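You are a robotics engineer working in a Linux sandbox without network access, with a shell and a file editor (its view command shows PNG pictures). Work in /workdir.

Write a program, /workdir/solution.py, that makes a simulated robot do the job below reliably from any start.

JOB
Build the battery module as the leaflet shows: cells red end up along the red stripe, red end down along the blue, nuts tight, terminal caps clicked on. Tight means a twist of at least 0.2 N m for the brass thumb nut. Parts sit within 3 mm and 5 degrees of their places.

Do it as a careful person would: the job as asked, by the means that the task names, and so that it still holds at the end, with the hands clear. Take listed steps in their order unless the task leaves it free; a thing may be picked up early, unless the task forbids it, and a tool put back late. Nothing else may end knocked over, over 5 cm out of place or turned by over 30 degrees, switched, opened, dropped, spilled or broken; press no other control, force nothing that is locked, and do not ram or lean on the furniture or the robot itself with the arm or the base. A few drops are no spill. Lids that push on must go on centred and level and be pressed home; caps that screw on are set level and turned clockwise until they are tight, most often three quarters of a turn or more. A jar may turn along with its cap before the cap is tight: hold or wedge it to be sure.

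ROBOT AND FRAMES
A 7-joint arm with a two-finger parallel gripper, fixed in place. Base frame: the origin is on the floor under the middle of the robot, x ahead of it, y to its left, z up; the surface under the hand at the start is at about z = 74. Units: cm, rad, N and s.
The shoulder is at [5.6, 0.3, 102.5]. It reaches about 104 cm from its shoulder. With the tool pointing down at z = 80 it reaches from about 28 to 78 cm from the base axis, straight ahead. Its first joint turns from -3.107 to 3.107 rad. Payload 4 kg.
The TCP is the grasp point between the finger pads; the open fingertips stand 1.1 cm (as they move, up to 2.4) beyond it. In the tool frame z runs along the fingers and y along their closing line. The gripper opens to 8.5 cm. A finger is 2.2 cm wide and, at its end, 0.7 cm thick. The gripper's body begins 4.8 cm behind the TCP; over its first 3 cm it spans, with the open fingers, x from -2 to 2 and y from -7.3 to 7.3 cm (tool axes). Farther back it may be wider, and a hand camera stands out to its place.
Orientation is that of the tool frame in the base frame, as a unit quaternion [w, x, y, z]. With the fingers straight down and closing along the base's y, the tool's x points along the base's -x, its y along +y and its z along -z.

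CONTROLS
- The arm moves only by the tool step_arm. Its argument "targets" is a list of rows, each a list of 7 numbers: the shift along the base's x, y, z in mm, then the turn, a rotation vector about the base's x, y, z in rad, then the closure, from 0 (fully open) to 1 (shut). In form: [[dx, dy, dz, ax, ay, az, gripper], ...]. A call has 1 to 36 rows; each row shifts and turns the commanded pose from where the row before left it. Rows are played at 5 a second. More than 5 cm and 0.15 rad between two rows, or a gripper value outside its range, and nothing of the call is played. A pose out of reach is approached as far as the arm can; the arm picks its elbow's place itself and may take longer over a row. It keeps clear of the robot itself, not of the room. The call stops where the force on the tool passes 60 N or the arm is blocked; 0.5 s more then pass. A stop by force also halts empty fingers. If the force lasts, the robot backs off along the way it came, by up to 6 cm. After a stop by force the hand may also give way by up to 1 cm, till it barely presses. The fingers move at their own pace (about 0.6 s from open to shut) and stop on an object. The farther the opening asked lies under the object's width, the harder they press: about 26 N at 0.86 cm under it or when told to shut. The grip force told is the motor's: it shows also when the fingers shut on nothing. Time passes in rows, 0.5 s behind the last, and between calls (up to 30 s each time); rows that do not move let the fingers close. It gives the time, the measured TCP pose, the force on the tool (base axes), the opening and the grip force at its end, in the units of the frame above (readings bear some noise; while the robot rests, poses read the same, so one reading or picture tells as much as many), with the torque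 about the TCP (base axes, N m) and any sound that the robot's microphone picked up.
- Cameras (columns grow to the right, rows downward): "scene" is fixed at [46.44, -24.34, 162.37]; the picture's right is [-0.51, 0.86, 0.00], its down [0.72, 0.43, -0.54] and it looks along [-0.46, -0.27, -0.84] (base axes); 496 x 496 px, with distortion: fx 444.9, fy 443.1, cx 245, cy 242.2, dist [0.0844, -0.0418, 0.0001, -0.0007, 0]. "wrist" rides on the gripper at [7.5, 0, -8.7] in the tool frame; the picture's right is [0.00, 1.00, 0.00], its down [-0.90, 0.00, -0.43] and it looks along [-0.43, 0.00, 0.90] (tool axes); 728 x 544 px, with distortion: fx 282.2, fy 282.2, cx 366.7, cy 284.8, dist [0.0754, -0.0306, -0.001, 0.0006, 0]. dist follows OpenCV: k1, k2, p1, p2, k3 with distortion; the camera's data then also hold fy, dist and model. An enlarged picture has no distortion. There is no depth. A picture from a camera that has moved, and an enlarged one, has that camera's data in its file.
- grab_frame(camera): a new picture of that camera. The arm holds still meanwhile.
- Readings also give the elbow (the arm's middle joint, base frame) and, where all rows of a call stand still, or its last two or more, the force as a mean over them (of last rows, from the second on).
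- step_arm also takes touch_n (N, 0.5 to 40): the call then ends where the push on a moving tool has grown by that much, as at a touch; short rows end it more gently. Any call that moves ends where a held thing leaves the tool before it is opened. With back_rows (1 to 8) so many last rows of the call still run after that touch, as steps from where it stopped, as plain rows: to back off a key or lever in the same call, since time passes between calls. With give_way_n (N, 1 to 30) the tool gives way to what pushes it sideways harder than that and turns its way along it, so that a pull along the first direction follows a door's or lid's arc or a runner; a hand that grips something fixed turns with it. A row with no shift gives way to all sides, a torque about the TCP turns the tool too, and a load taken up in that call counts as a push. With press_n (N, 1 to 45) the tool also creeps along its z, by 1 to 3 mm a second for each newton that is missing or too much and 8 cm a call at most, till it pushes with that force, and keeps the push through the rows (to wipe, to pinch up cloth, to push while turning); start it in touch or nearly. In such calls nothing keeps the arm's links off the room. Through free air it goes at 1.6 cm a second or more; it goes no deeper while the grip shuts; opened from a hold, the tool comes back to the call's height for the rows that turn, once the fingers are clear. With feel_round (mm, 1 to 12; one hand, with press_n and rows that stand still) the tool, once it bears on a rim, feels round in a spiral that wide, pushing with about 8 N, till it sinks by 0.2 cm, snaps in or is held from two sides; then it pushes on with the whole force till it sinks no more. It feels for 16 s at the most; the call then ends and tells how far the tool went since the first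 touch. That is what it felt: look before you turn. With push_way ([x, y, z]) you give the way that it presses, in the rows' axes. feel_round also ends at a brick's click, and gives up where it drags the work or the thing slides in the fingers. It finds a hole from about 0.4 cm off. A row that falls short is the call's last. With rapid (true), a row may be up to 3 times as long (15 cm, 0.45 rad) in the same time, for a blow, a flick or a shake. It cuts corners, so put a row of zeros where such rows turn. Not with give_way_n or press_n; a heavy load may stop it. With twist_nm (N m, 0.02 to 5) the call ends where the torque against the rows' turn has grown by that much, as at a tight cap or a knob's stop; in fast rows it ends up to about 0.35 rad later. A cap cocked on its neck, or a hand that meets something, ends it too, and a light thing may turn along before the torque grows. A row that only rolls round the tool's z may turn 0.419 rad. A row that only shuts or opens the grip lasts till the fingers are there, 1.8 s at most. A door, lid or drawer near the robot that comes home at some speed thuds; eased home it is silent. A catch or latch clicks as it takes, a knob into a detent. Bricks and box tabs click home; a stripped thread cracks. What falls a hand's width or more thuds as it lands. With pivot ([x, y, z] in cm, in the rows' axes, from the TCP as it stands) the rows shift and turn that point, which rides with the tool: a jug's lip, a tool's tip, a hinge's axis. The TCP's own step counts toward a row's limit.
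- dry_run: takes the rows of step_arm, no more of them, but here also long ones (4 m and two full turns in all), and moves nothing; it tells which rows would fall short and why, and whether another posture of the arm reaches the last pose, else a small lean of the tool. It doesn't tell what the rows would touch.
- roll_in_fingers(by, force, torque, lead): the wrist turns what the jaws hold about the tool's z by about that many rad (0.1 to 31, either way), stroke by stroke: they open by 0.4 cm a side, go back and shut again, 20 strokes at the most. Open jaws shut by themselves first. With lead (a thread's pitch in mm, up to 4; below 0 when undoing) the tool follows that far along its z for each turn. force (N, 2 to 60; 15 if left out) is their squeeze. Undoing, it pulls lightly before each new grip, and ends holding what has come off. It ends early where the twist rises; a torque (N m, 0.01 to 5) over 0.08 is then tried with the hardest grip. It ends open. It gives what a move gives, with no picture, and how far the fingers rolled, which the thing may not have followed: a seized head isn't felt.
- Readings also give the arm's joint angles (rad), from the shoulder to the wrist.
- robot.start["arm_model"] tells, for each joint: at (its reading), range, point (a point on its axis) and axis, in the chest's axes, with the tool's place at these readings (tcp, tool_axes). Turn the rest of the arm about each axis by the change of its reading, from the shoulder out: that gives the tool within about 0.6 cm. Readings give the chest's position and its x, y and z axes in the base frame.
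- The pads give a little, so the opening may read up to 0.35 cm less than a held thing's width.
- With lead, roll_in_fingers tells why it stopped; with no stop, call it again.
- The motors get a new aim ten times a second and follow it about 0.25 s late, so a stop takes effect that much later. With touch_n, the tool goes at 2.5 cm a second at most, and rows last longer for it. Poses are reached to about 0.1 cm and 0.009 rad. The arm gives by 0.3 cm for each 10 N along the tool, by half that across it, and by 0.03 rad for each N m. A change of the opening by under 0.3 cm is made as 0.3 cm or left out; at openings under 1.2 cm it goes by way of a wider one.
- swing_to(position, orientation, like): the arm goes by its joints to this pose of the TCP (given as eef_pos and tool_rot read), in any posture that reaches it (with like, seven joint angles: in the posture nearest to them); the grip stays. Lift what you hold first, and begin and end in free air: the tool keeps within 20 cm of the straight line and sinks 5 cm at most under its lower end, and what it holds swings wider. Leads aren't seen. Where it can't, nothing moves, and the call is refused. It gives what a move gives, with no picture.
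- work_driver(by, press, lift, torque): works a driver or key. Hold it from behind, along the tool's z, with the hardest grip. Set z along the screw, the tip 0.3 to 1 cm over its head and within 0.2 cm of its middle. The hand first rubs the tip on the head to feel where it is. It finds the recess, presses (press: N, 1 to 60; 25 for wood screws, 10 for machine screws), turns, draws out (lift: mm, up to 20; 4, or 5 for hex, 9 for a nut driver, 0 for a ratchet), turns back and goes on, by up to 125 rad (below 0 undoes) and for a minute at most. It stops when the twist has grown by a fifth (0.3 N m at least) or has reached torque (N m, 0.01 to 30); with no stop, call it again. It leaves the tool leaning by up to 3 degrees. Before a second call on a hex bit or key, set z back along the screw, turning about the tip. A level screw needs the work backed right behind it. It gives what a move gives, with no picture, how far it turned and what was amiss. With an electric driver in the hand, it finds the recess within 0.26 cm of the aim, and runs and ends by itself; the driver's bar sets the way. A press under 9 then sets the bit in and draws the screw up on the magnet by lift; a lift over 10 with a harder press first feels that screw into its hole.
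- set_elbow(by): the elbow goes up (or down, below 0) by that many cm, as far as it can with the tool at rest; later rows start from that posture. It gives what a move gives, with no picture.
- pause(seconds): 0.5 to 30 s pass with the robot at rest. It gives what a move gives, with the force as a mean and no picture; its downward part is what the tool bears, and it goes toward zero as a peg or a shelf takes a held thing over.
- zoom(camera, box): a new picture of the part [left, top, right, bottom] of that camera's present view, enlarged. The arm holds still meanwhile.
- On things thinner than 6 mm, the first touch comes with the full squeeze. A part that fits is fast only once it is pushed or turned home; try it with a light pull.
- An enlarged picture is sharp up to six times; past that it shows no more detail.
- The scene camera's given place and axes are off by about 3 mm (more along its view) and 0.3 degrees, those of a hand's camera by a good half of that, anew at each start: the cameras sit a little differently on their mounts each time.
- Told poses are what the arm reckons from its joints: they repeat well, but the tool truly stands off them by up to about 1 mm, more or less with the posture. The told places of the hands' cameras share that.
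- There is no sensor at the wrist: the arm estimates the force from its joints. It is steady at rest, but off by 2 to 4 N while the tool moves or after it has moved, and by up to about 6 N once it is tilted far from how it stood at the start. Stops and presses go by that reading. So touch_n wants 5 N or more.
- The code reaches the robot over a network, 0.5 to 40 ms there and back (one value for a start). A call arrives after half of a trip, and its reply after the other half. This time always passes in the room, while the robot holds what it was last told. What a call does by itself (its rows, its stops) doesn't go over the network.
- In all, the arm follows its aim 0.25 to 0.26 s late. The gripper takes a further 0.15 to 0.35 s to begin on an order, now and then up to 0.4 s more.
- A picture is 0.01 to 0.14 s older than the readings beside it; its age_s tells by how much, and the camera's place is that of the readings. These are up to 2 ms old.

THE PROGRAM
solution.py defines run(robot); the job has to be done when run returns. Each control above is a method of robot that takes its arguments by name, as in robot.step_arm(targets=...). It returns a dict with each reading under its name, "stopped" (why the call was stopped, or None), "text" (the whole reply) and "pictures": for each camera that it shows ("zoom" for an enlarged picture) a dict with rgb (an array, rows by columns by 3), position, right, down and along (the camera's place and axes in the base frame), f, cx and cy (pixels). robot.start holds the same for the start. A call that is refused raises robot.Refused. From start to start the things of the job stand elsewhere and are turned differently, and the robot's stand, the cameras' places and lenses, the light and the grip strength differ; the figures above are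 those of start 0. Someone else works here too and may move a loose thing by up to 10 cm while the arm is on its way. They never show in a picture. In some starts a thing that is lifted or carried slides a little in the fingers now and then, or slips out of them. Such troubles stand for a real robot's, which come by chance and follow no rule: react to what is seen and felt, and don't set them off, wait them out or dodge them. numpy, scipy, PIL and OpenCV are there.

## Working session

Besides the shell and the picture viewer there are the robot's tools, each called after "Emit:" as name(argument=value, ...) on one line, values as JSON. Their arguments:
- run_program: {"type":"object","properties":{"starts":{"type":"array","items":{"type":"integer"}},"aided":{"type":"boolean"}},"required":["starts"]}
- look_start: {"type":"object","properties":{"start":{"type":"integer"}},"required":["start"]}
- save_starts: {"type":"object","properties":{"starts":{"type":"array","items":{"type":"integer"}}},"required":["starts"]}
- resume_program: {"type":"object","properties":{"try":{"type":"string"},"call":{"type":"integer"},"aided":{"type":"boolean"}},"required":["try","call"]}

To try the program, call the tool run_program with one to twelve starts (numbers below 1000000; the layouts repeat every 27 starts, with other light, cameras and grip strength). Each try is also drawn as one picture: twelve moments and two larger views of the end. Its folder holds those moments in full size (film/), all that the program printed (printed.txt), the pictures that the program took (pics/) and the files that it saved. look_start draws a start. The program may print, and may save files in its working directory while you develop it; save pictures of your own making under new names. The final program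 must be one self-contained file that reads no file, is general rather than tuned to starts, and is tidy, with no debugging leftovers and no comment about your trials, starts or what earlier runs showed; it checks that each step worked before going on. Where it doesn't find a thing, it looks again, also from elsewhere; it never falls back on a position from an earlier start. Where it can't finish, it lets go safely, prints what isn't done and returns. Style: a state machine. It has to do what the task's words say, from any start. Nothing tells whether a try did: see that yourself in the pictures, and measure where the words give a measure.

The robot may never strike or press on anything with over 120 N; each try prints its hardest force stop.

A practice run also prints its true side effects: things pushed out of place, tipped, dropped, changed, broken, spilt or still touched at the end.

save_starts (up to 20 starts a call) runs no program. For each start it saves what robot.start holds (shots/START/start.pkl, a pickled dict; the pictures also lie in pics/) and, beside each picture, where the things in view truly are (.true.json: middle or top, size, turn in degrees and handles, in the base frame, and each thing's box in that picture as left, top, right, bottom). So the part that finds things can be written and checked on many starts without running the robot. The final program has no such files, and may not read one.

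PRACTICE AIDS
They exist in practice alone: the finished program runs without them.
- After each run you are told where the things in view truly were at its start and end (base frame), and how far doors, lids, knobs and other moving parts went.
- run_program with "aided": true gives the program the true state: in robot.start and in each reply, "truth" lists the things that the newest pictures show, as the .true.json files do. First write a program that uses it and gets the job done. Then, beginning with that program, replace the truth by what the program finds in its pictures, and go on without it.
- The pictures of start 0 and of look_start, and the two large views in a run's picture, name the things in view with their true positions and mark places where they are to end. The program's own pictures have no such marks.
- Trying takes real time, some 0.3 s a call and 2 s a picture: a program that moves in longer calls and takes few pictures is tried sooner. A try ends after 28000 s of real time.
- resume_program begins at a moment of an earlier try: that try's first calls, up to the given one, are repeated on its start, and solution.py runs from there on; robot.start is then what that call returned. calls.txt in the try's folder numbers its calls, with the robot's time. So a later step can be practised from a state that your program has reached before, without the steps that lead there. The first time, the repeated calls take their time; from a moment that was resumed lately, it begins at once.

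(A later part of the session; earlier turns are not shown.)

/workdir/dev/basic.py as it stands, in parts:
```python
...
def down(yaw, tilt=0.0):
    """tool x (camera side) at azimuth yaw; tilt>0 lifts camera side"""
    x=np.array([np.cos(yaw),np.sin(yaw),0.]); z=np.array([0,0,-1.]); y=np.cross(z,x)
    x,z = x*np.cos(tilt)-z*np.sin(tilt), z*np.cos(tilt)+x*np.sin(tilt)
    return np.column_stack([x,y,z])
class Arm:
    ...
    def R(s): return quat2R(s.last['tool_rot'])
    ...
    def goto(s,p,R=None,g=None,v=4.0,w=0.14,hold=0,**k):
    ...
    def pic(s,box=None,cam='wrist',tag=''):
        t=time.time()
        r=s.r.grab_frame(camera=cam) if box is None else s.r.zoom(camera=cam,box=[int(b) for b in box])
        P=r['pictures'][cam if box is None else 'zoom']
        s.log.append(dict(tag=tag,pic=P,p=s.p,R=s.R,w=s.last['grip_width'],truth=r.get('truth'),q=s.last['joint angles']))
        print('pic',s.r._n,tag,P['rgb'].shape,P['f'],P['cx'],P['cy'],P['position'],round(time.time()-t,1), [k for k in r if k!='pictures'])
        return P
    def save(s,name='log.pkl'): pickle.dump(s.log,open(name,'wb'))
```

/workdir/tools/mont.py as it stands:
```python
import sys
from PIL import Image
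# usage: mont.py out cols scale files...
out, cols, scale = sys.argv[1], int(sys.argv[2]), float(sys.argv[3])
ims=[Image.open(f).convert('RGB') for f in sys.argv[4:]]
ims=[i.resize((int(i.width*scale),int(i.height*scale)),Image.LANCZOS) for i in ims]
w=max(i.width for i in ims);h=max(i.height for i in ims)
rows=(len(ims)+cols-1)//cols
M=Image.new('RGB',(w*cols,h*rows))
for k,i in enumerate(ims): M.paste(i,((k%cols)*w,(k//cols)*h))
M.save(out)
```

View /workdir/out/a.png

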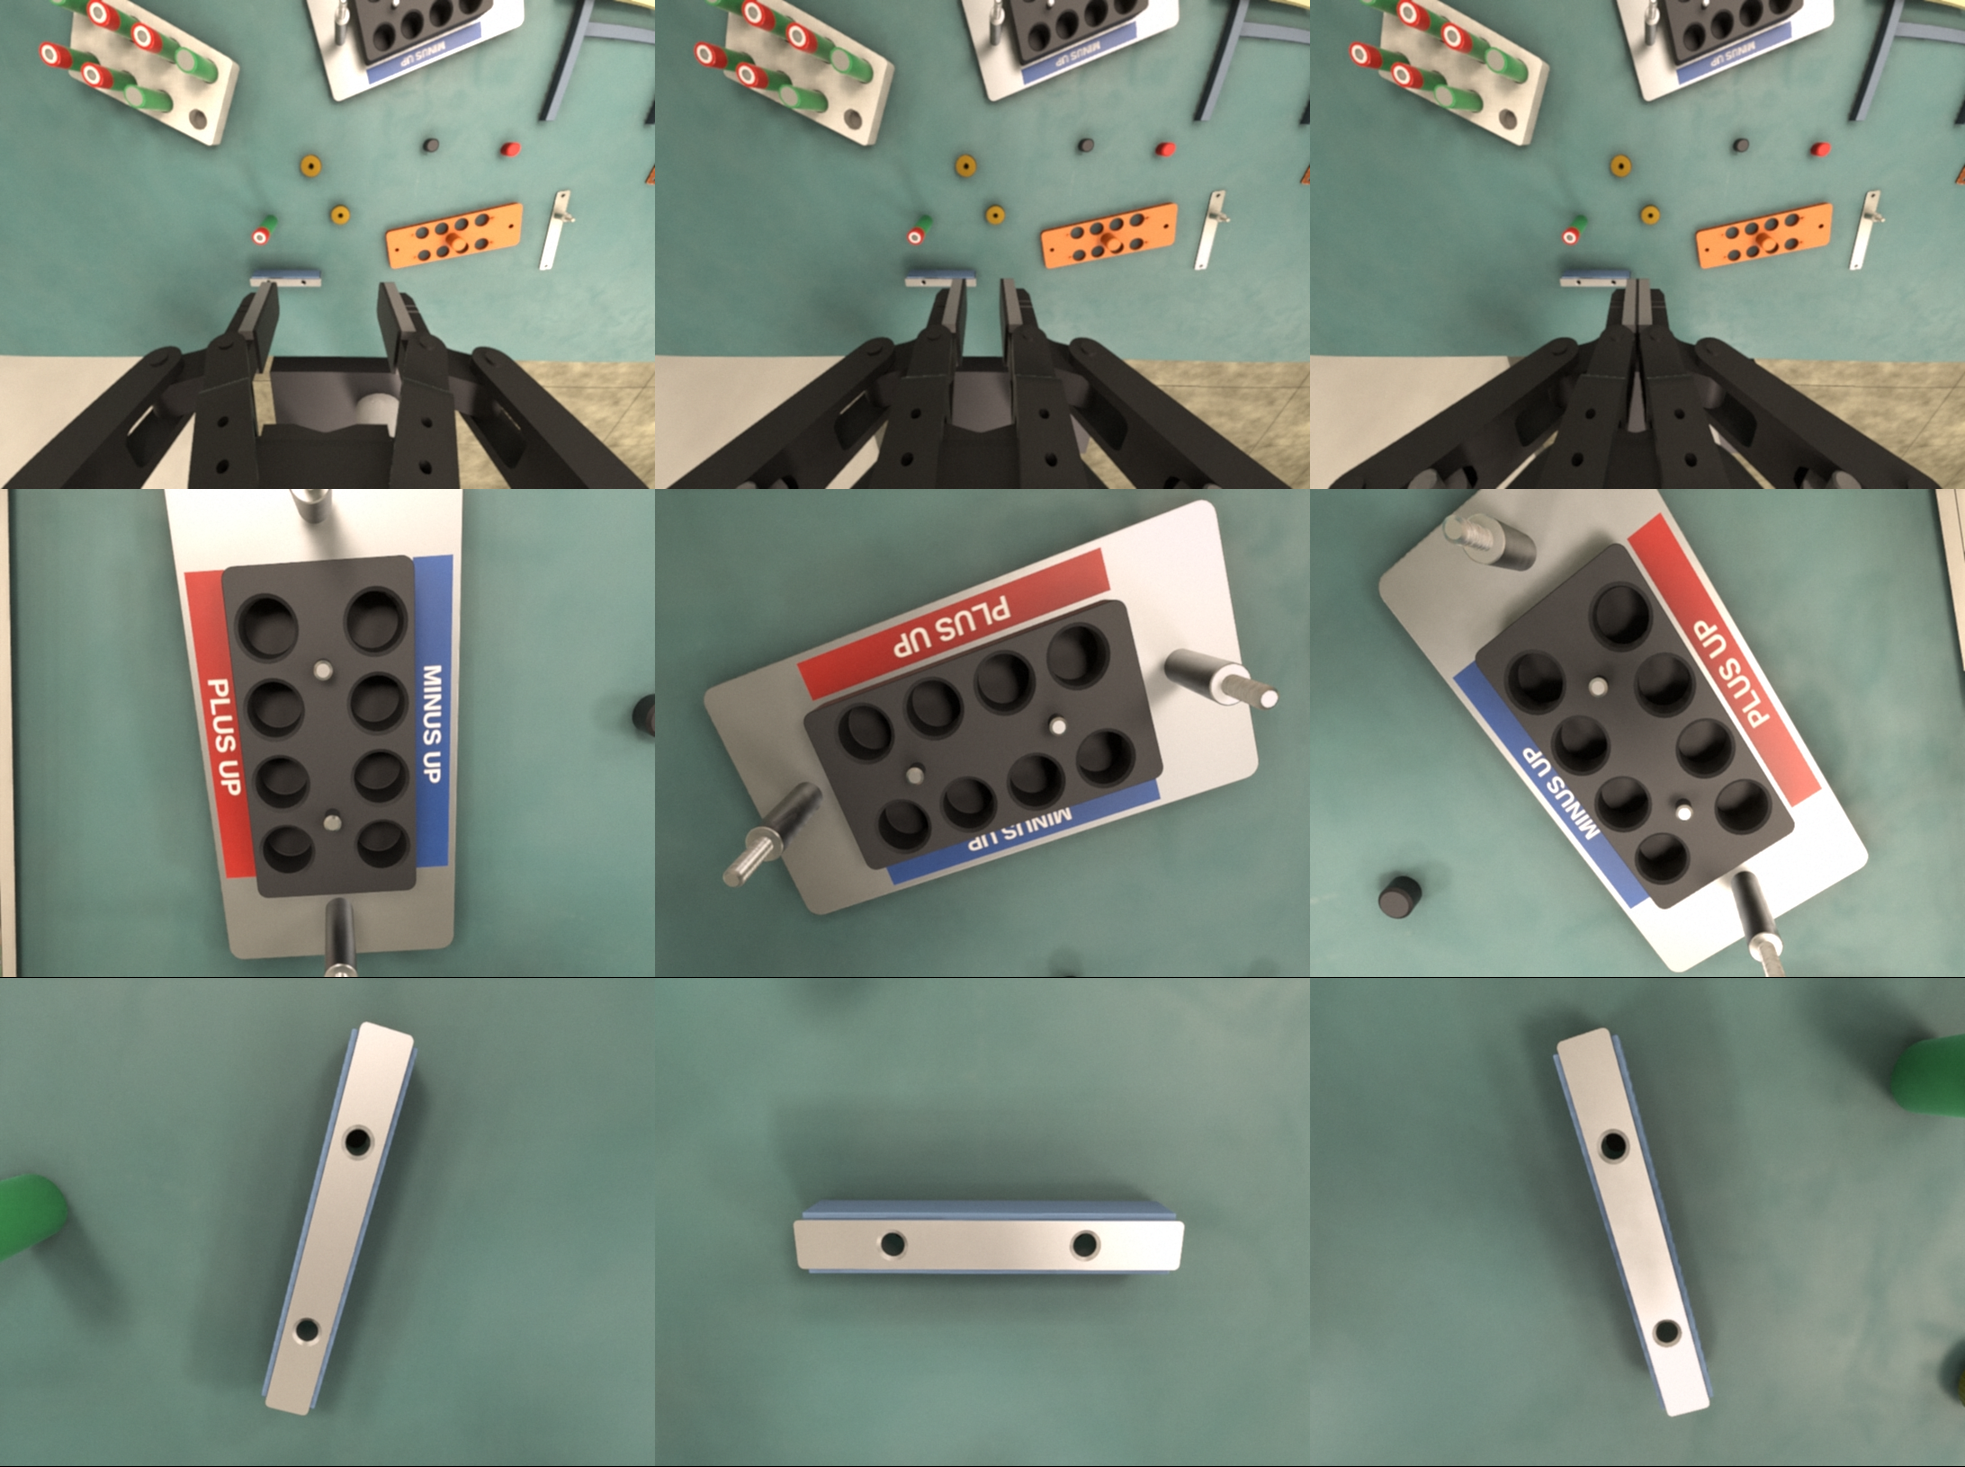

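View /workdir/out/b.png

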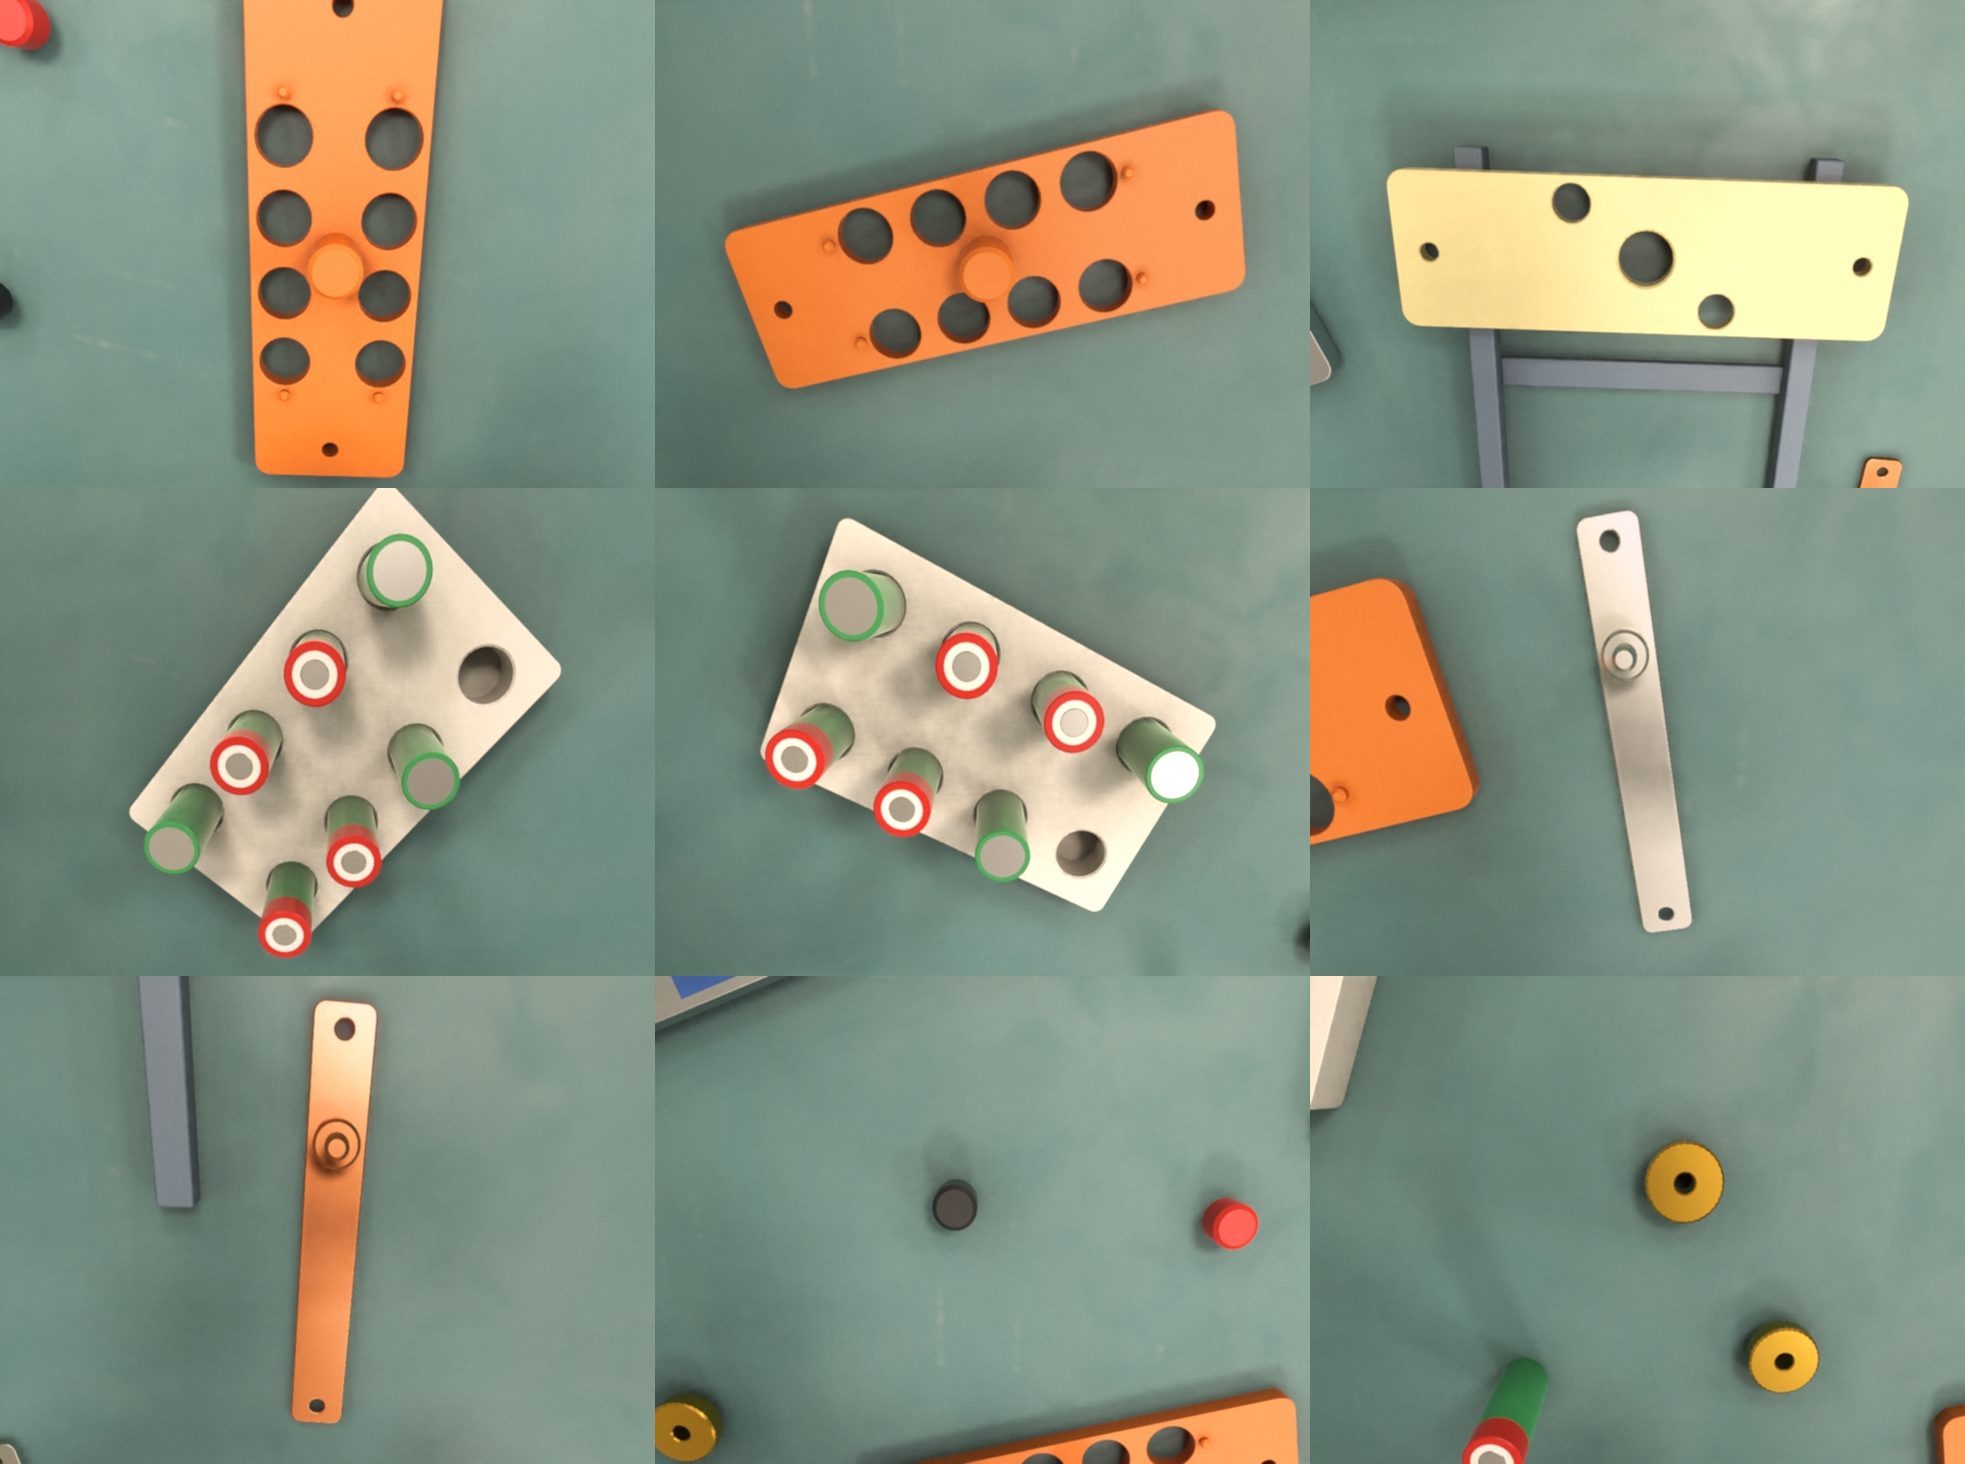

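```bash
cd /workdir; cat > dev/geofit.py <<'EOF'
import numpy as np, cv2, pickle, sys
from scipy.spatial.transform import Rotation as Rot
from scipy.optimize import least_squares
from scipy.ndimage import map_coordinates
def circ(x,y,z,r,n=24):
    a=np.arange(n)*2*np.pi/n
    return np.c_[x+r*np.cos(a),y+r*np.sin(a),np.full(n,z)], np.c_[-np.sin(a),np.cos(a),0*a]
def rect(x,y,z,L,W,m=0.7,nl=20,nw=8):
    P=[];T=[]
    for s in (1,-1):
        for u in np.linspace(-1,1,nl): P.append([x+u*(L/2-m),y+s*W/2,z]);T.append([1,0,0])
        for u in np.linspace(-1,1,nw): P.append([x+s*L/2,y+u*(W/2-m),z]);T.append([0,1,0])
    return np.array(P),np.array(T,float)
def cat(l): return np.vstack([a for a,b in l]),np.vstack([b for a,b in l])
def cam(l,c):
    p=l['pic']; Rc=np.array([p['right'],p['down'],p['along']]).T
    u,_,vt=np.linalg.svd(Rc); Rc=u@vt
    return np.array(p['position'])+Rc@c[:3], Rc@Rot.from_rotvec(c[3:]).as_matrix(), p['f'],p['cx'],p['cy']
def proj(C,P):
    q=(P-C[0])@C[1]; return np.c_[C[2]*q[:,0]/q[:,2]+C[3],C[2]*q[:,1]/q[:,2]+C[4]]
def world(M,d):
    P,T=M; R=Rot.from_euler('z',d['yaw'],degrees=True).as_matrix()
    return P@R.T+[d['x'],d['y'],74],T@R.T
def search(img,uv,n,rad):
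    s=np.arange(-rad-1,rad+1.01,0.5)
    X=uv[:,None,:]+s[None,:,None]*n[:,None,:]
    v=np.stack([map_coordinates(img[...,c],[X[...,1],X[...,0]],order=1,mode='nearest') for c in range(3)],-1)
    g=np.linalg.norm(v[:,2:]-v[:,:-2],axis=-1); s=s[1:-1]
    k=np.clip(np.argmax(g*np.exp(-0.5*(s/(rad*0.8))**2),1),1,len(s)-2); i=np.arange(len(k))
    a,b,c=g[i,k-1],g[i,k],g[i,k+1]
    off=np.clip(0.5*(a-c)/np.minimum(a-2*b+c,-1e-6),-1,1)*0.5
    ok=(b>0.015)&(b>=a)&(b>=c)&(uv[:,0]>3)&(uv[:,1]>3)&(uv[:,0]<img.shape[1]-4)&(uv[:,1]<img.shape[0]-4)
    return uv+(s[k]+off)[:,None]*n, ok
def fit(jobs,c0,freecam,rads=(10,7,5,3,2,2)):
    # jobs: list of (views, modelfn, dict, freekeys)
    c=np.array(c0,float)
    imgs={id(l):cv2.GaussianBlur(np.sqrt(l['pic']['rgb'].astype(np.float32)/255),(0,0),0.8) for j in jobs for l in j[0]}
    for it,rad in enumerate(rads):
        obs=[]
        for views,fn,d,free in jobs:
            P,T=world(fn(d),d)
            for l in views:
                C=cam(l,c); uv=proj(C,P); t=proj(C,P+0.01*T)-uv; n=np.c_[-t[:,1],t[:,0]]; n/=np.linalg.norm(n,axis=1)[:,None]
                obs.append((*search(imgs[id(l)],uv,n,rad),n))
        keys=[(j,k) for j,job in enumerate(jobs) for k in ['x','y','yaw']+(job[3] if it>0 else [])]
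        x0=np.array([jobs[j][2][k] for j,k in keys]+(list(c) if freecam else []))
        def res(x):
            for (j,k),v in zip(keys,x): jobs[j][2][k]=v
            cc=x[len(keys):] if freecam else c
            r=[];i=0
            for views,fn,d,free in jobs:
                P,T=world(fn(d),d)
                for l in views:
                    q,ok,n=obs[i];i+=1
                    r.append((((proj(cam(l,cc),P)-q)*n).sum(1))[ok])
            r.append((x-x0)*0.05)
            return np.concatenate(r)
        s=least_squares(res,x0,loss='cauchy',f_scale=max(0.6,rad/4),max_nfev=25); r=res(s.x)
        if freecam: c=s.x[len(keys):]
    print('median res',np.median(abs(r)),'cam',np.round(c,4))
    for j in jobs: print({k:round(float(v),3) for k,v in j[2].items()})
    return c
def draw(l,fn,d,c):
    im=l['pic']['rgb'].copy(); P,T=world(fn(d),d)
    for u,v in proj(cam(l,c),P): cv2.circle(im,(int(round(u*16)),int(round(v*16))),14,(0,255,255),-1,cv2.LINE_AA,4)
    return im
def frame(d):
    return cat([rect(0,0,d['z'],d['L'],d['W'])]+[circ(i*d['p'],s*d['row'],d['z'],d['r']) for i in(-1.5,-.5,.5,1.5) for s in(1,-1)]+[circ(s*d['post'],0,d['z'],d['rp']) for s in(1,-1)]+[circ(0,0,d['zk'],d['rk'])]+[circ(a*d['peg'],s*d['row'],d['zpeg'],d['rpeg'],12) for a in(1,-1) for s in(1,-1)])
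def clamp(d):
    return cat([rect(0,0,d['z'],d['L'],d['W']),circ(0,0,d['z'],d['rc'])]+[circ(s*d['post'],0,d['z'],d['rp']) for s in(1,-1)]+[circ(s*d['tx'],-s*d['ty'],d['z'],d['rt']) for s in(1,-1)])
def bar(d):
    return cat([rect(0,0,d['z'],d['L'],d['W'],0.4,20,4)]+[circ(s*d['hx'],0,d['z'],d['rh']) for s in(1,-1)]+[circ(d['tx'],0,d['zb'],d['rb']),circ(d['tx'],0,d['zt'],d['rt'])])
def cool(d):
    return cat([rect(0,0,d['z'],d['L'],d['W'],0.3,20,4)]+[circ(s*d['hx'],0,d['z'],d['rh']) for s in(1,-1)]+[circ(s*d['hx'],0,d['z2'],d['r2']) for s in(1,-1)])
def base(d):
    return cat([rect(0,0,d['z'],d['L'],d['W'],1.0),rect(0,0,d['zb'],d['Lb'],d['Wb'],0.6)]+[rect(0,s*d['sy'],d['z'],d['Ls'],d['Ws'],0.1,12,3) for s in (1,-1)]+[circ(i*d['p'],s*d['row'],d['zb'],d['r']) for i in(-1.5,-.5,.5,1.5) for s in(1,-1)]+[circ(s*d['pin'],0,d['zpin'],d['rpin']) for s in(1,-1)]+[circ(s*d['post'],0,d['zs'],d['rs']) for s in(1,-1)]+[circ(s*d['post'],0,d['zt'],d['rt']) for s in(1,-1)])
EOF
cat > /tmp/a.py <<'EOF'
import sys; sys.path.insert(0,'dev')
from geofit import *
L=pickle.load(open('runs/005_start12/log.pkl','rb'))
V=lambda t:[l for l in L if l['tag']==t]
F=dict(x=44.2,y=-7.1,yaw=104,z=0.8,L=17.6,W=6,p=2.6,row=1.9,r=.95,post=7.6,rp=.33,zk=3.2,rk=.7,peg=5.2,zpeg=1.2,rpeg=.15)
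C=dict(x=71.7,y=-21.1,yaw=-91,z=2.0,L=17.6,W=5.4,rc=.95,post=7.6,rp=.33,tx=2.6,ty=1.9,rt=.65)
N=dict(x=44.8,y=-20.9,yaw=9,z=.2,L=11.6,W=1.6,hx=5.2,rh=.24,tx=2.6,zb=1.5,rb=.55,zt=2.6,rt=.2)
U=dict(x=57.2,y=-31,yaw=176,z=.2,L=11.6,W=1.6,hx=5.2,rh=.24,tx=2.6,zb=1.5,rb=.55,zt=2.6,rt=.2)
K=dict(x=37.7,y=16.6,yaw=-90,z=2.6,L=10.4,W=1.4,hx=2.6,rh=.42,z2=2.45,r2=.3)
c=fit([(V('frame'),frame,F,[]),(V('clamp'),clamp,C,[]),(V('cool'),cool,K,[]),(V('ni'),bar,N,[]),(V('cu'),bar,U,[])],np.zeros(6),True)
free=lambda d,ex=(): [k for k in d if k not in('x','y','yaw')+ex]
c=fit([(V('frame'),frame,F,free(F,('L',))),(V('clamp'),clamp,C,free(C,('z',))),(V('cool'),cool,K,free(K,('z',))),(V('ni'),bar,N,free(N)),(V('cu'),bar,U,free(U))],c,True,(5,5,4,3,2,2))
B=dict(x=68.4,y=1.9,yaw=109,z=.8,L=19.6,W=10,zb=2.8,Lb=11,Wb=6.8,sy=4.2,Ls=11,Ws=1.3,p=2.6,row=1.9,r=1.1,pin=2.6,zpin=3.8,rpin=.22,post=7.6,zs=7,rs=.6,zt=10,rt=.22)
fit([(V('base'),base,B,free(B,('L','W','post','p','row','pin')))],c,False,(10,10,8,6,4,3,2,2))
pickle.dump((c,F,C,N,U,K,B),open('out/geo.pkl','wb'))
ims=[draw(V('base')[1],base,B,c),draw(V('base')[2],base,B,c),draw(V('frame')[1],frame,F,c),draw(V('cu')[0],bar,U,c)]
cv2.imwrite('out/a.png',np.vstack([np.hstack(ims[:2]),np.hstack(ims[2:])])[...,::-1])
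EOF
time python3 /tmp/a.py
```

```text
median res 0.2866936295624691 cam [ 0.1388 -0.0842 -0.0598 -0.003  -0.004   0.0073]
{'x': 44.188, 'y': -7.086, 'yaw': 103.206, 'z': 0.8, 'L': 17.6, 'W': 6.0, 'p': 2.6, 'row': 1.9, 'r': 0.95, 'post': 7.6, 'rp': 0.33, 'zk': 3.2, 'rk': 0.7, 'peg': 5.2, 'zpeg': 1.2, 'rpeg': 0.15}
{'x': 71.761, 'y': -21.123, 'yaw': -91.891, 'z': 2.0, 'L': 17.6, 'W': 5.4, 'rc': 0.95, 'post': 7.6, 'rp': 0.33, 'tx': 2.6, 'ty': 1.9, 'rt': 0.65}
{'x': 37.745, 'y': 16.583, 'yaw': -90.171, 'z': 2.6, 'L': 10.4, 'W': 1.4, 'hx': 2.6, 'rh': 0.42, 'z2': 2.45, 'r2': 0.3}
{'x': 44.812, 'y': -20.951, 'yaw': 8.323, 'z': 0.2, 'L': 11.6, 'W': 1.6, 'hx': 5.2, 'rh': 0.24, 'tx': 2.6, 'zb': 1.5, 'rb': 0.55, 'zt': 2.6, 'rt': 0.2}
{'x': 57.208, 'y': -31.07, 'yaw': 175.21, 'z': 0.2, 'L': 11.6, 'W': 1.6, 'hx': 5.2, 'rh': 0.24, 'tx': 2.6, 'zb': 1.5, 'rb': 0.55, 'zt': 2.6, 'rt': 0.2}
median res 0.1449091794965584 cam [ 0.1446 -0.0851 -0.088  -0.0038 -0.0047  0.0094]
{'x': 44.199, 'y': -7.093, 'yaw': 103.063, 'z': 0.912, 'L': 17.6, 'W': 6.006, 'p': 2.6, 'row': 1.801, 'r': 0.949, 'post': 7.605, 'rp': 0.32, 'zk': 3.153, 'rk': 0.755, 'peg': 5.205, 'zpeg': 1.221, 'rpeg': 0.108}
{'x': 71.755, 'y': -21.134, 'yaw': -91.998, 'z': 2.0, 'L': 17.591, 'W': 5.402, 'rc': 0.956, 'post': 7.586, 'rp': 0.31, 'tx': 2.594, 'ty': 1.798, 'rt': 0.644}
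{'x': 37.748, 'y': 16.582, 'yaw': -90.369, 'z': 2.6, 'L': 10.399, 'W': 1.306, 'hx': 2.598, 'rh': 0.422, 'z2': 2.502, 'r2': 0.307}
{'x': 44.81, 'y': -20.959, 'yaw': 8.22, 'z': 0.234, 'L': 11.593, 'W': 1.561, 'hx': 5.208, 'rh': 0.237, 'tx': 2.604, 'zb': 1.593, 'rb': 0.524, 'zt': 2.566, 'rt': 0.207}
{'x': 57.206, 'y': -31.072, 'yaw': 175.22, 'z': 0.219, 'L': 11.598, 'W': 1.55, 'hx': 5.218, 'rh': 0.251, 'tx': 2.961, 'zb': -0.368, 'rb': 0.948, 'zt': 0.376, 'rt': 0.767}
median res 0.20403847029137429 cam [ 0.1446 -0.0851 -0.088  -0.0038 -0.0047  0.0094]
{'x': 68.438, 'y': 1.896, 'yaw': 108.353, 'z': 1.149, 'L': 19.6, 'W': 10.0, 'zb': 3.481, 'Lb': 9.972, 'Wb': 6.199, 'sy': 4.013, 'Ls': 11.62, 'Ws': 1.382, 'p': 2.6, 'row': 1.9, 'r': 1.005, 'pin': 2.6, 'zpin': 4.343, 'rpin': 0.295, 'post': 7.6, 'zs': 6.9, 'rs': 0.595, 'zt': 10.001, 'rt': 0.196}
real	0m9.525s
user	0m17.417s
sys	0m0.200s
```

View /workdir/out/a.png

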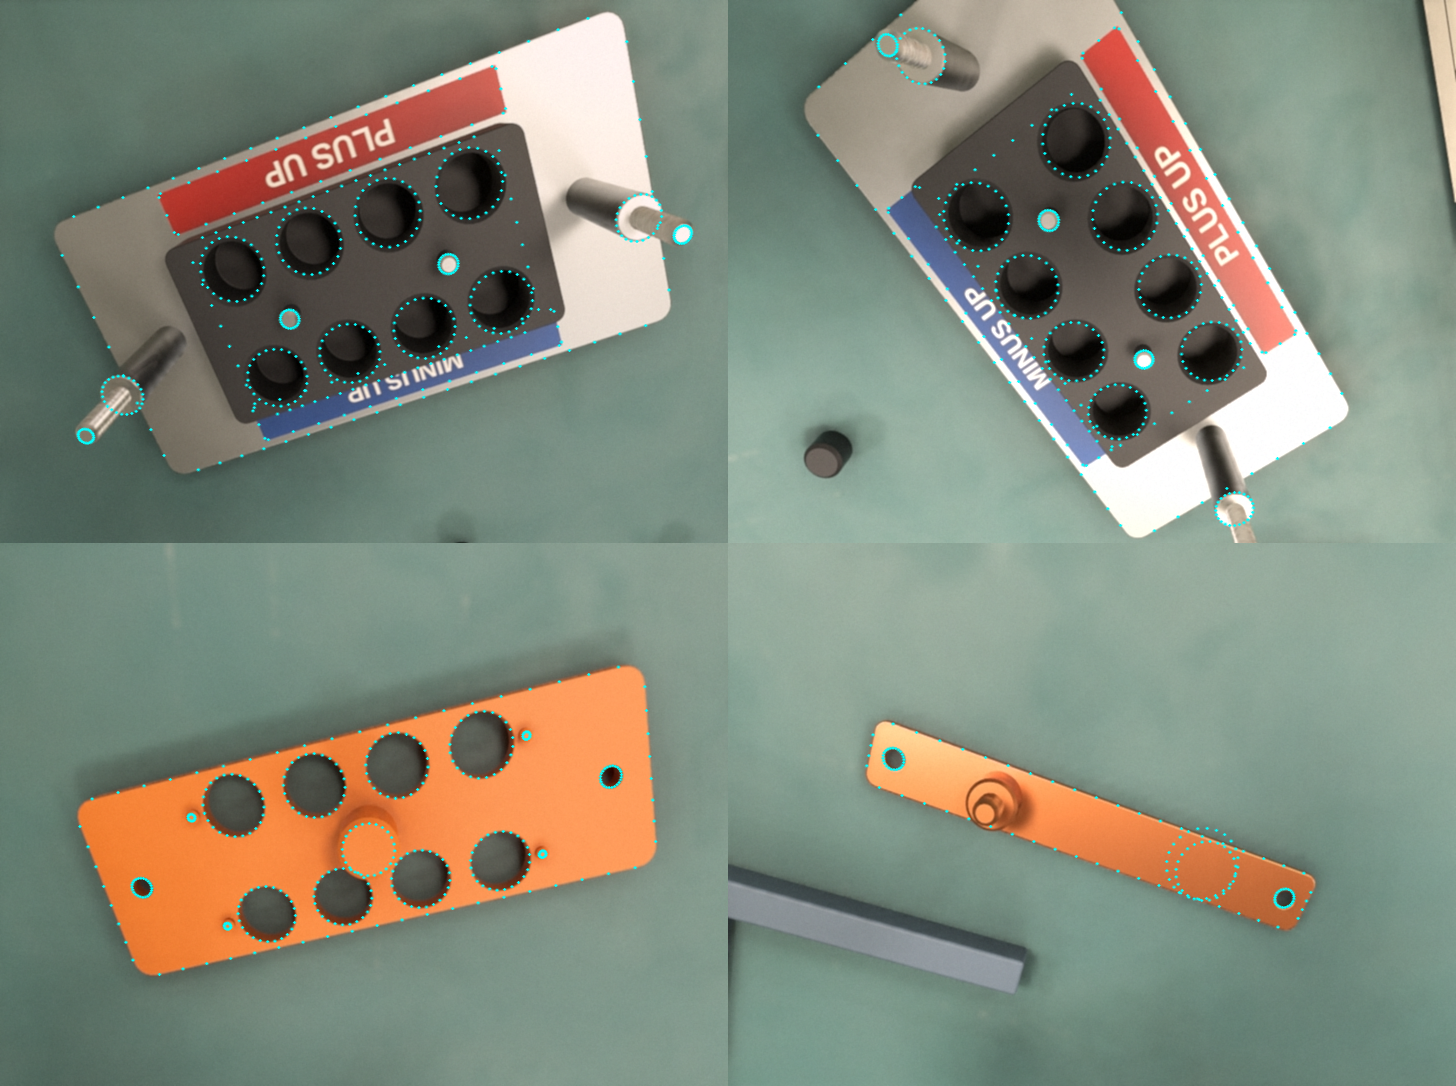

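```bash
cd /workdir; cat dev/basic.py > solution.py; cat >> solution.py <<'EOF'
def run(robot):
    a=Arm(robot)
    a.goto([50,10,100],down(np.pi/2))
    def box(c,half):
        R=a.R; cam=a.p+R@np.array([7.5,0,-8.7]); q=R.T@(np.array(c)-cam)
        x=q[1]; y=q@np.array([-.9026,0,-.4306]); z=q@np.array([-.4306,0,.9026])
        u=366.7+282.2*x/z; v=284.8+282.2*y/z; h=max(61,282.2*half/z)
        return [max(0,u-h),max(0,v-h*.75),min(728,u+h),min(544,v+h*.75)]
    def view(tag,c,yaw,off,half):
        R=down(yaw); p=np.array(c)+R@np.array(off)
        a.goto(p,R); a.pic(box(c,half),tag=tag)
    view('nut',(47.7,8.6,74.7),1.9,(-3,-14,-2),3)
    view('nut',(47.7,8.6,74.7),1.9,(-2,0,-4),3)
    view('cell',(46.4,18.4,77.5),1.9,(-3,16,-4),5)
    view('cap',(55.6,-11.5,74.8),0,(-3,-12,-4),3)
    view('cap',(55.6,-11.5,74.8),0,(-2,0,-4),3)
    view('ni',(47.4,-20.5,75),0,(-3,-12,-4),3)
    view('ni',(47.4,-20.5,75),0,(-2,0,-4),3)
    view('frame',(44.2,-7.1,75),0,(-3,12,-5),7)
    a.goto([50,0,92],down(0))
    b=np.array([68.44,1.9,74]); ux=np.array([np.cos(np.radians(109)),np.sin(np.radians(109)),0])
    view('post',b-7.6*ux+[0,0,8],0.3,(-5,-12,-3),4)
    view('pin',b-2.6*ux+[0,0,4],0.3,(-5,-14,-7),4)
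    view('base',b+[0,0,3],0.3,(-3,0,-12),11)
    view('base',b+[0,0,3],0.3,(-3,9,-12),11)
    view('base',b+[0,0,3],0.3,(-3,-9,-12),11)
    view('base',b+[0,0,3],1.5,(0,0,-14),12)
    view('base',b+[0,0,3],-1.2,(0,0,-14),12)
    view('tray',(63.3,28.5,78),0.3,(-3,-12,-10),10)
    a.save()
EOF
```

```text
(no output)
```

Emit:
run_program(starts=[12])

```text
start 12: the program ran to its end; ended at 37 s after 34 calls; force stops 0; side effects: none; picture: runs/006_start12/film.png
truly, at the start (base frame, cm): module base middle [68.4, 1.9, 79.0], turned 109.0 degrees; cooling plate middle [37.7, 16.6, 75.3], turned -90.0 degrees; upper cell frame middle [44.2, -7.1, 75.6], turned 104.0 degrees; clamp plate middle [71.7, -21.1, 75.6], turned -91.0 degrees; round battery cell middle [63.5, 34.4, 77.6], turned -116.0 degrees; round battery cell middle [61.9, 31.2, 77.6], turned -116.0 degrees; round battery cell middle [60.3, 27.9, 77.6], turned -116.0 degrees; round battery cell middle [46.4, 18.4, 77.2], turned -169.0 degrees; round battery cell middle [67.8, 32.3, 77.6], turned -116.0 degrees; round battery cell middle [66.2, 29.1, 77.6], turned -116.0 degrees; round battery cell middle [64.6, 25.8, 77.6], turned -116.0 degrees; round battery cell middle [63.0, 22.6, 77.6], turned -116.0 degrees; nickel bus bar middle [44.8, -20.9, 75.3], turned 9.0 degrees; copper bus bar middle [57.2, -31.0, 75.3], turned 176.0 degrees; red terminal cap middle [55.6, -11.5, 74.8], turned -112.0 degrees; black terminal cap middle [56.2, -2.1, 74.8], turned 132.0 degrees
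truly, at the end (base frame, cm): module base middle [68.4, 1.9, 79.0], turned 109.0 degrees; cooling plate middle [37.7, 16.6, 75.3], turned -90.0 degrees; upper cell frame middle [44.2, -7.1, 75.6], turned 104.0 degrees; clamp plate middle [71.7, -21.1, 75.6], turned -91.0 degrees; round battery cell middle [63.5, 34.4, 77.6], turned -116.0 degrees; round battery cell middle [61.9, 31.2, 77.6], turned -116.0 degrees; round battery cell middle [60.3, 27.9, 77.6], turned -116.0 degrees; round battery cell middle [46.4, 18.4, 77.2], turned -169.0 degrees; round battery cell middle [67.8, 32.3, 77.6], turned -116.0 degrees; round battery cell middle [66.2, 29.1, 77.6], turned -116.0 degrees; round battery cell middle [64.6, 25.8, 77.6], turned -116.0 degrees; round battery cell middle [63.0, 22.6, 77.6], turned -116.0 degrees; nickel bus bar middle [44.8, -20.9, 75.3], turned 9.0 degrees; copper bus bar middle [57.2, -31.0, 75.3], turned 176.0 degrees; red terminal cap middle [55.6, -11.5, 74.8], turned -112.0 degrees; black terminal cap middle [56.2, -2.1, 74.8], turned 132.0 degrees
, -1.6] w=8.51 ff=0.1 stop=None j=[0.154, 0.787, 0.141, 1.328, -0.12, 1.033, 0.311] real=2.7 pics=[]
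pic 21 post (543, 728, 3) 1094.9 -664.2 518.0 [69.78  6.77 93.87] 1.4 ['stopped', 'text', '3.88 times; it has an f, cx and cy of its own']
[22] rows 2 t=22.2 p=[60.36, 11.33, 84.85] q=[0.0, 0.989, 0.147, 0.002] F=[1.4, 0.4, 1.0] w=8.51 ff=0.1 stop=None j=[0.283, 0.763, 0.143, 1.388, -0.117, 0.997, 0.18] real=1.9 pics=[]
pic 23 pin (543, 728, 3) 1412.3 -884.2 678.4 [67.51 13.46 93.68] 1.3 ['stopped', 'text', '5.00 times; it has an f, cx and cy of its own']
[24] rows 4 t=24.3 p=[65.56, 1.11, 89.03] q=[0.001, 0.988, 0.151, -0.002] F=[0.1, -0.3, -0.7] w=8.51 ff=0.0 stop=None j=[0.084, 0.806, 0.14, 1.143, -0.105, 1.201, 0.354] real=2.1 pics=[]
pic 25 base (543, 728, 3) 692.3 362.4 432.0 [72.75  3.36 97.84] 2.0 ['stopped', 'text', '2.45 times; it has an f, cx and cy of its own']
[26] rows 3 t=25.4 p=[68.25, -7.63, 89.1] q=[-0.001, 0.988, 0.151, -0.002] F=[-0.5, 1.3, 0.4] w=8.51 ff=0.0 stop=None j=[-0.07, 0.888, 0.133, 0.974, -0.106, 1.29, 0.487] real=1.5 pics=[]
pic 27 base (543, 728, 3) 695.9 655.8 434.0 [75.45 -5.43 97.84] 1.4 ['stopped', 'text', '2.47 times; it has an f, cx and cy of its own']
[28] rows 5 t=27.2 p=[62.87, 9.62, 88.92] q=[0.001, 0.989, 0.146, 0.003] F=[0.2, -0.6, -0.7] w=8.51 ff=0.1 stop=None j=[0.244, 0.759, 0.15, 1.248, -0.113, 1.138, 0.208] real=1.8 pics=[]
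pic 29 base (543, 728, 3) 689.5 79.1 430.1 [70.01 11.78 97.75] 1.4 ['stopped', 'text', '2.44 times; it has an f, cx and cy of its own']
[30] rows 9 t=29.6 p=[68.5, 1.92, 90.99] q=[0.0, 0.731, 0.683, 0.0] F=[0.6, 0.5, 0.0] w=8.51 ff=0.0 stop=None j=[-0.03, 0.874, -0.141, 0.949, 0.112, 1.325, 1.414] real=1.9 pics=[]
pic 31 base (543, 728, 3) 725.3 367.1 360.4 [69.03  9.36 99.77] 1.9 ['stopped', 'text', '2.57 times; it has an f, cx and cy of its own']
[32] rows 20 t=34.1 p=[68.49, 1.93, 91.04] q=[0.0, 0.826, -0.564, -0.001] F=[0.9, -0.2, -0.2] w=8.51 ff=0.0 stop=None j=[0.211, 0.885, 0.45, 0.965, -0.353, 1.356, -1.035] real=4.6 pics=[]
pic 33 base (543, 728, 3) 725.3 364.7 362.9 [71.23 -5.13 99.84] 1.4 ['stopped', 'text', '2.57 times; it has an f, cx and cy of its own']
[34] rows 11 t=36.8 p=[56.91, 39.03, 87.94] q=[0.001, 0.988, 0.151, -0.002] F=[1.5, -1.5, 0.8] w=8.51 ff=0.0 stop=None j=[0.698, 0.941, 0.124, 0.902, -0.105, 1.311, -0.295] real=2.8 pics=[]
pic 35 tray (543, 728, 3) 694.6 -57.4 414.7 [64.14 41.25 96.67] 1.8 ['stopped', 'text', '2.46 times; it has an f, cx and cy of its own']
```

```bash
cd /workdir; python3 - <<'EOF'
import pickle
from PIL import Image
L=pickle.load(open('runs/006_start12/log.pkl','rb'))
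for i,l in enumerate(L): Image.fromarray(l['pic']['rgb']).save(f'out/g{i:02d}.png')
EOF
python3 tools/mont.py out/a.png 3 0.8 out/g0[0-3].png out/g0[5-9].png
```

```text
(no output)
```

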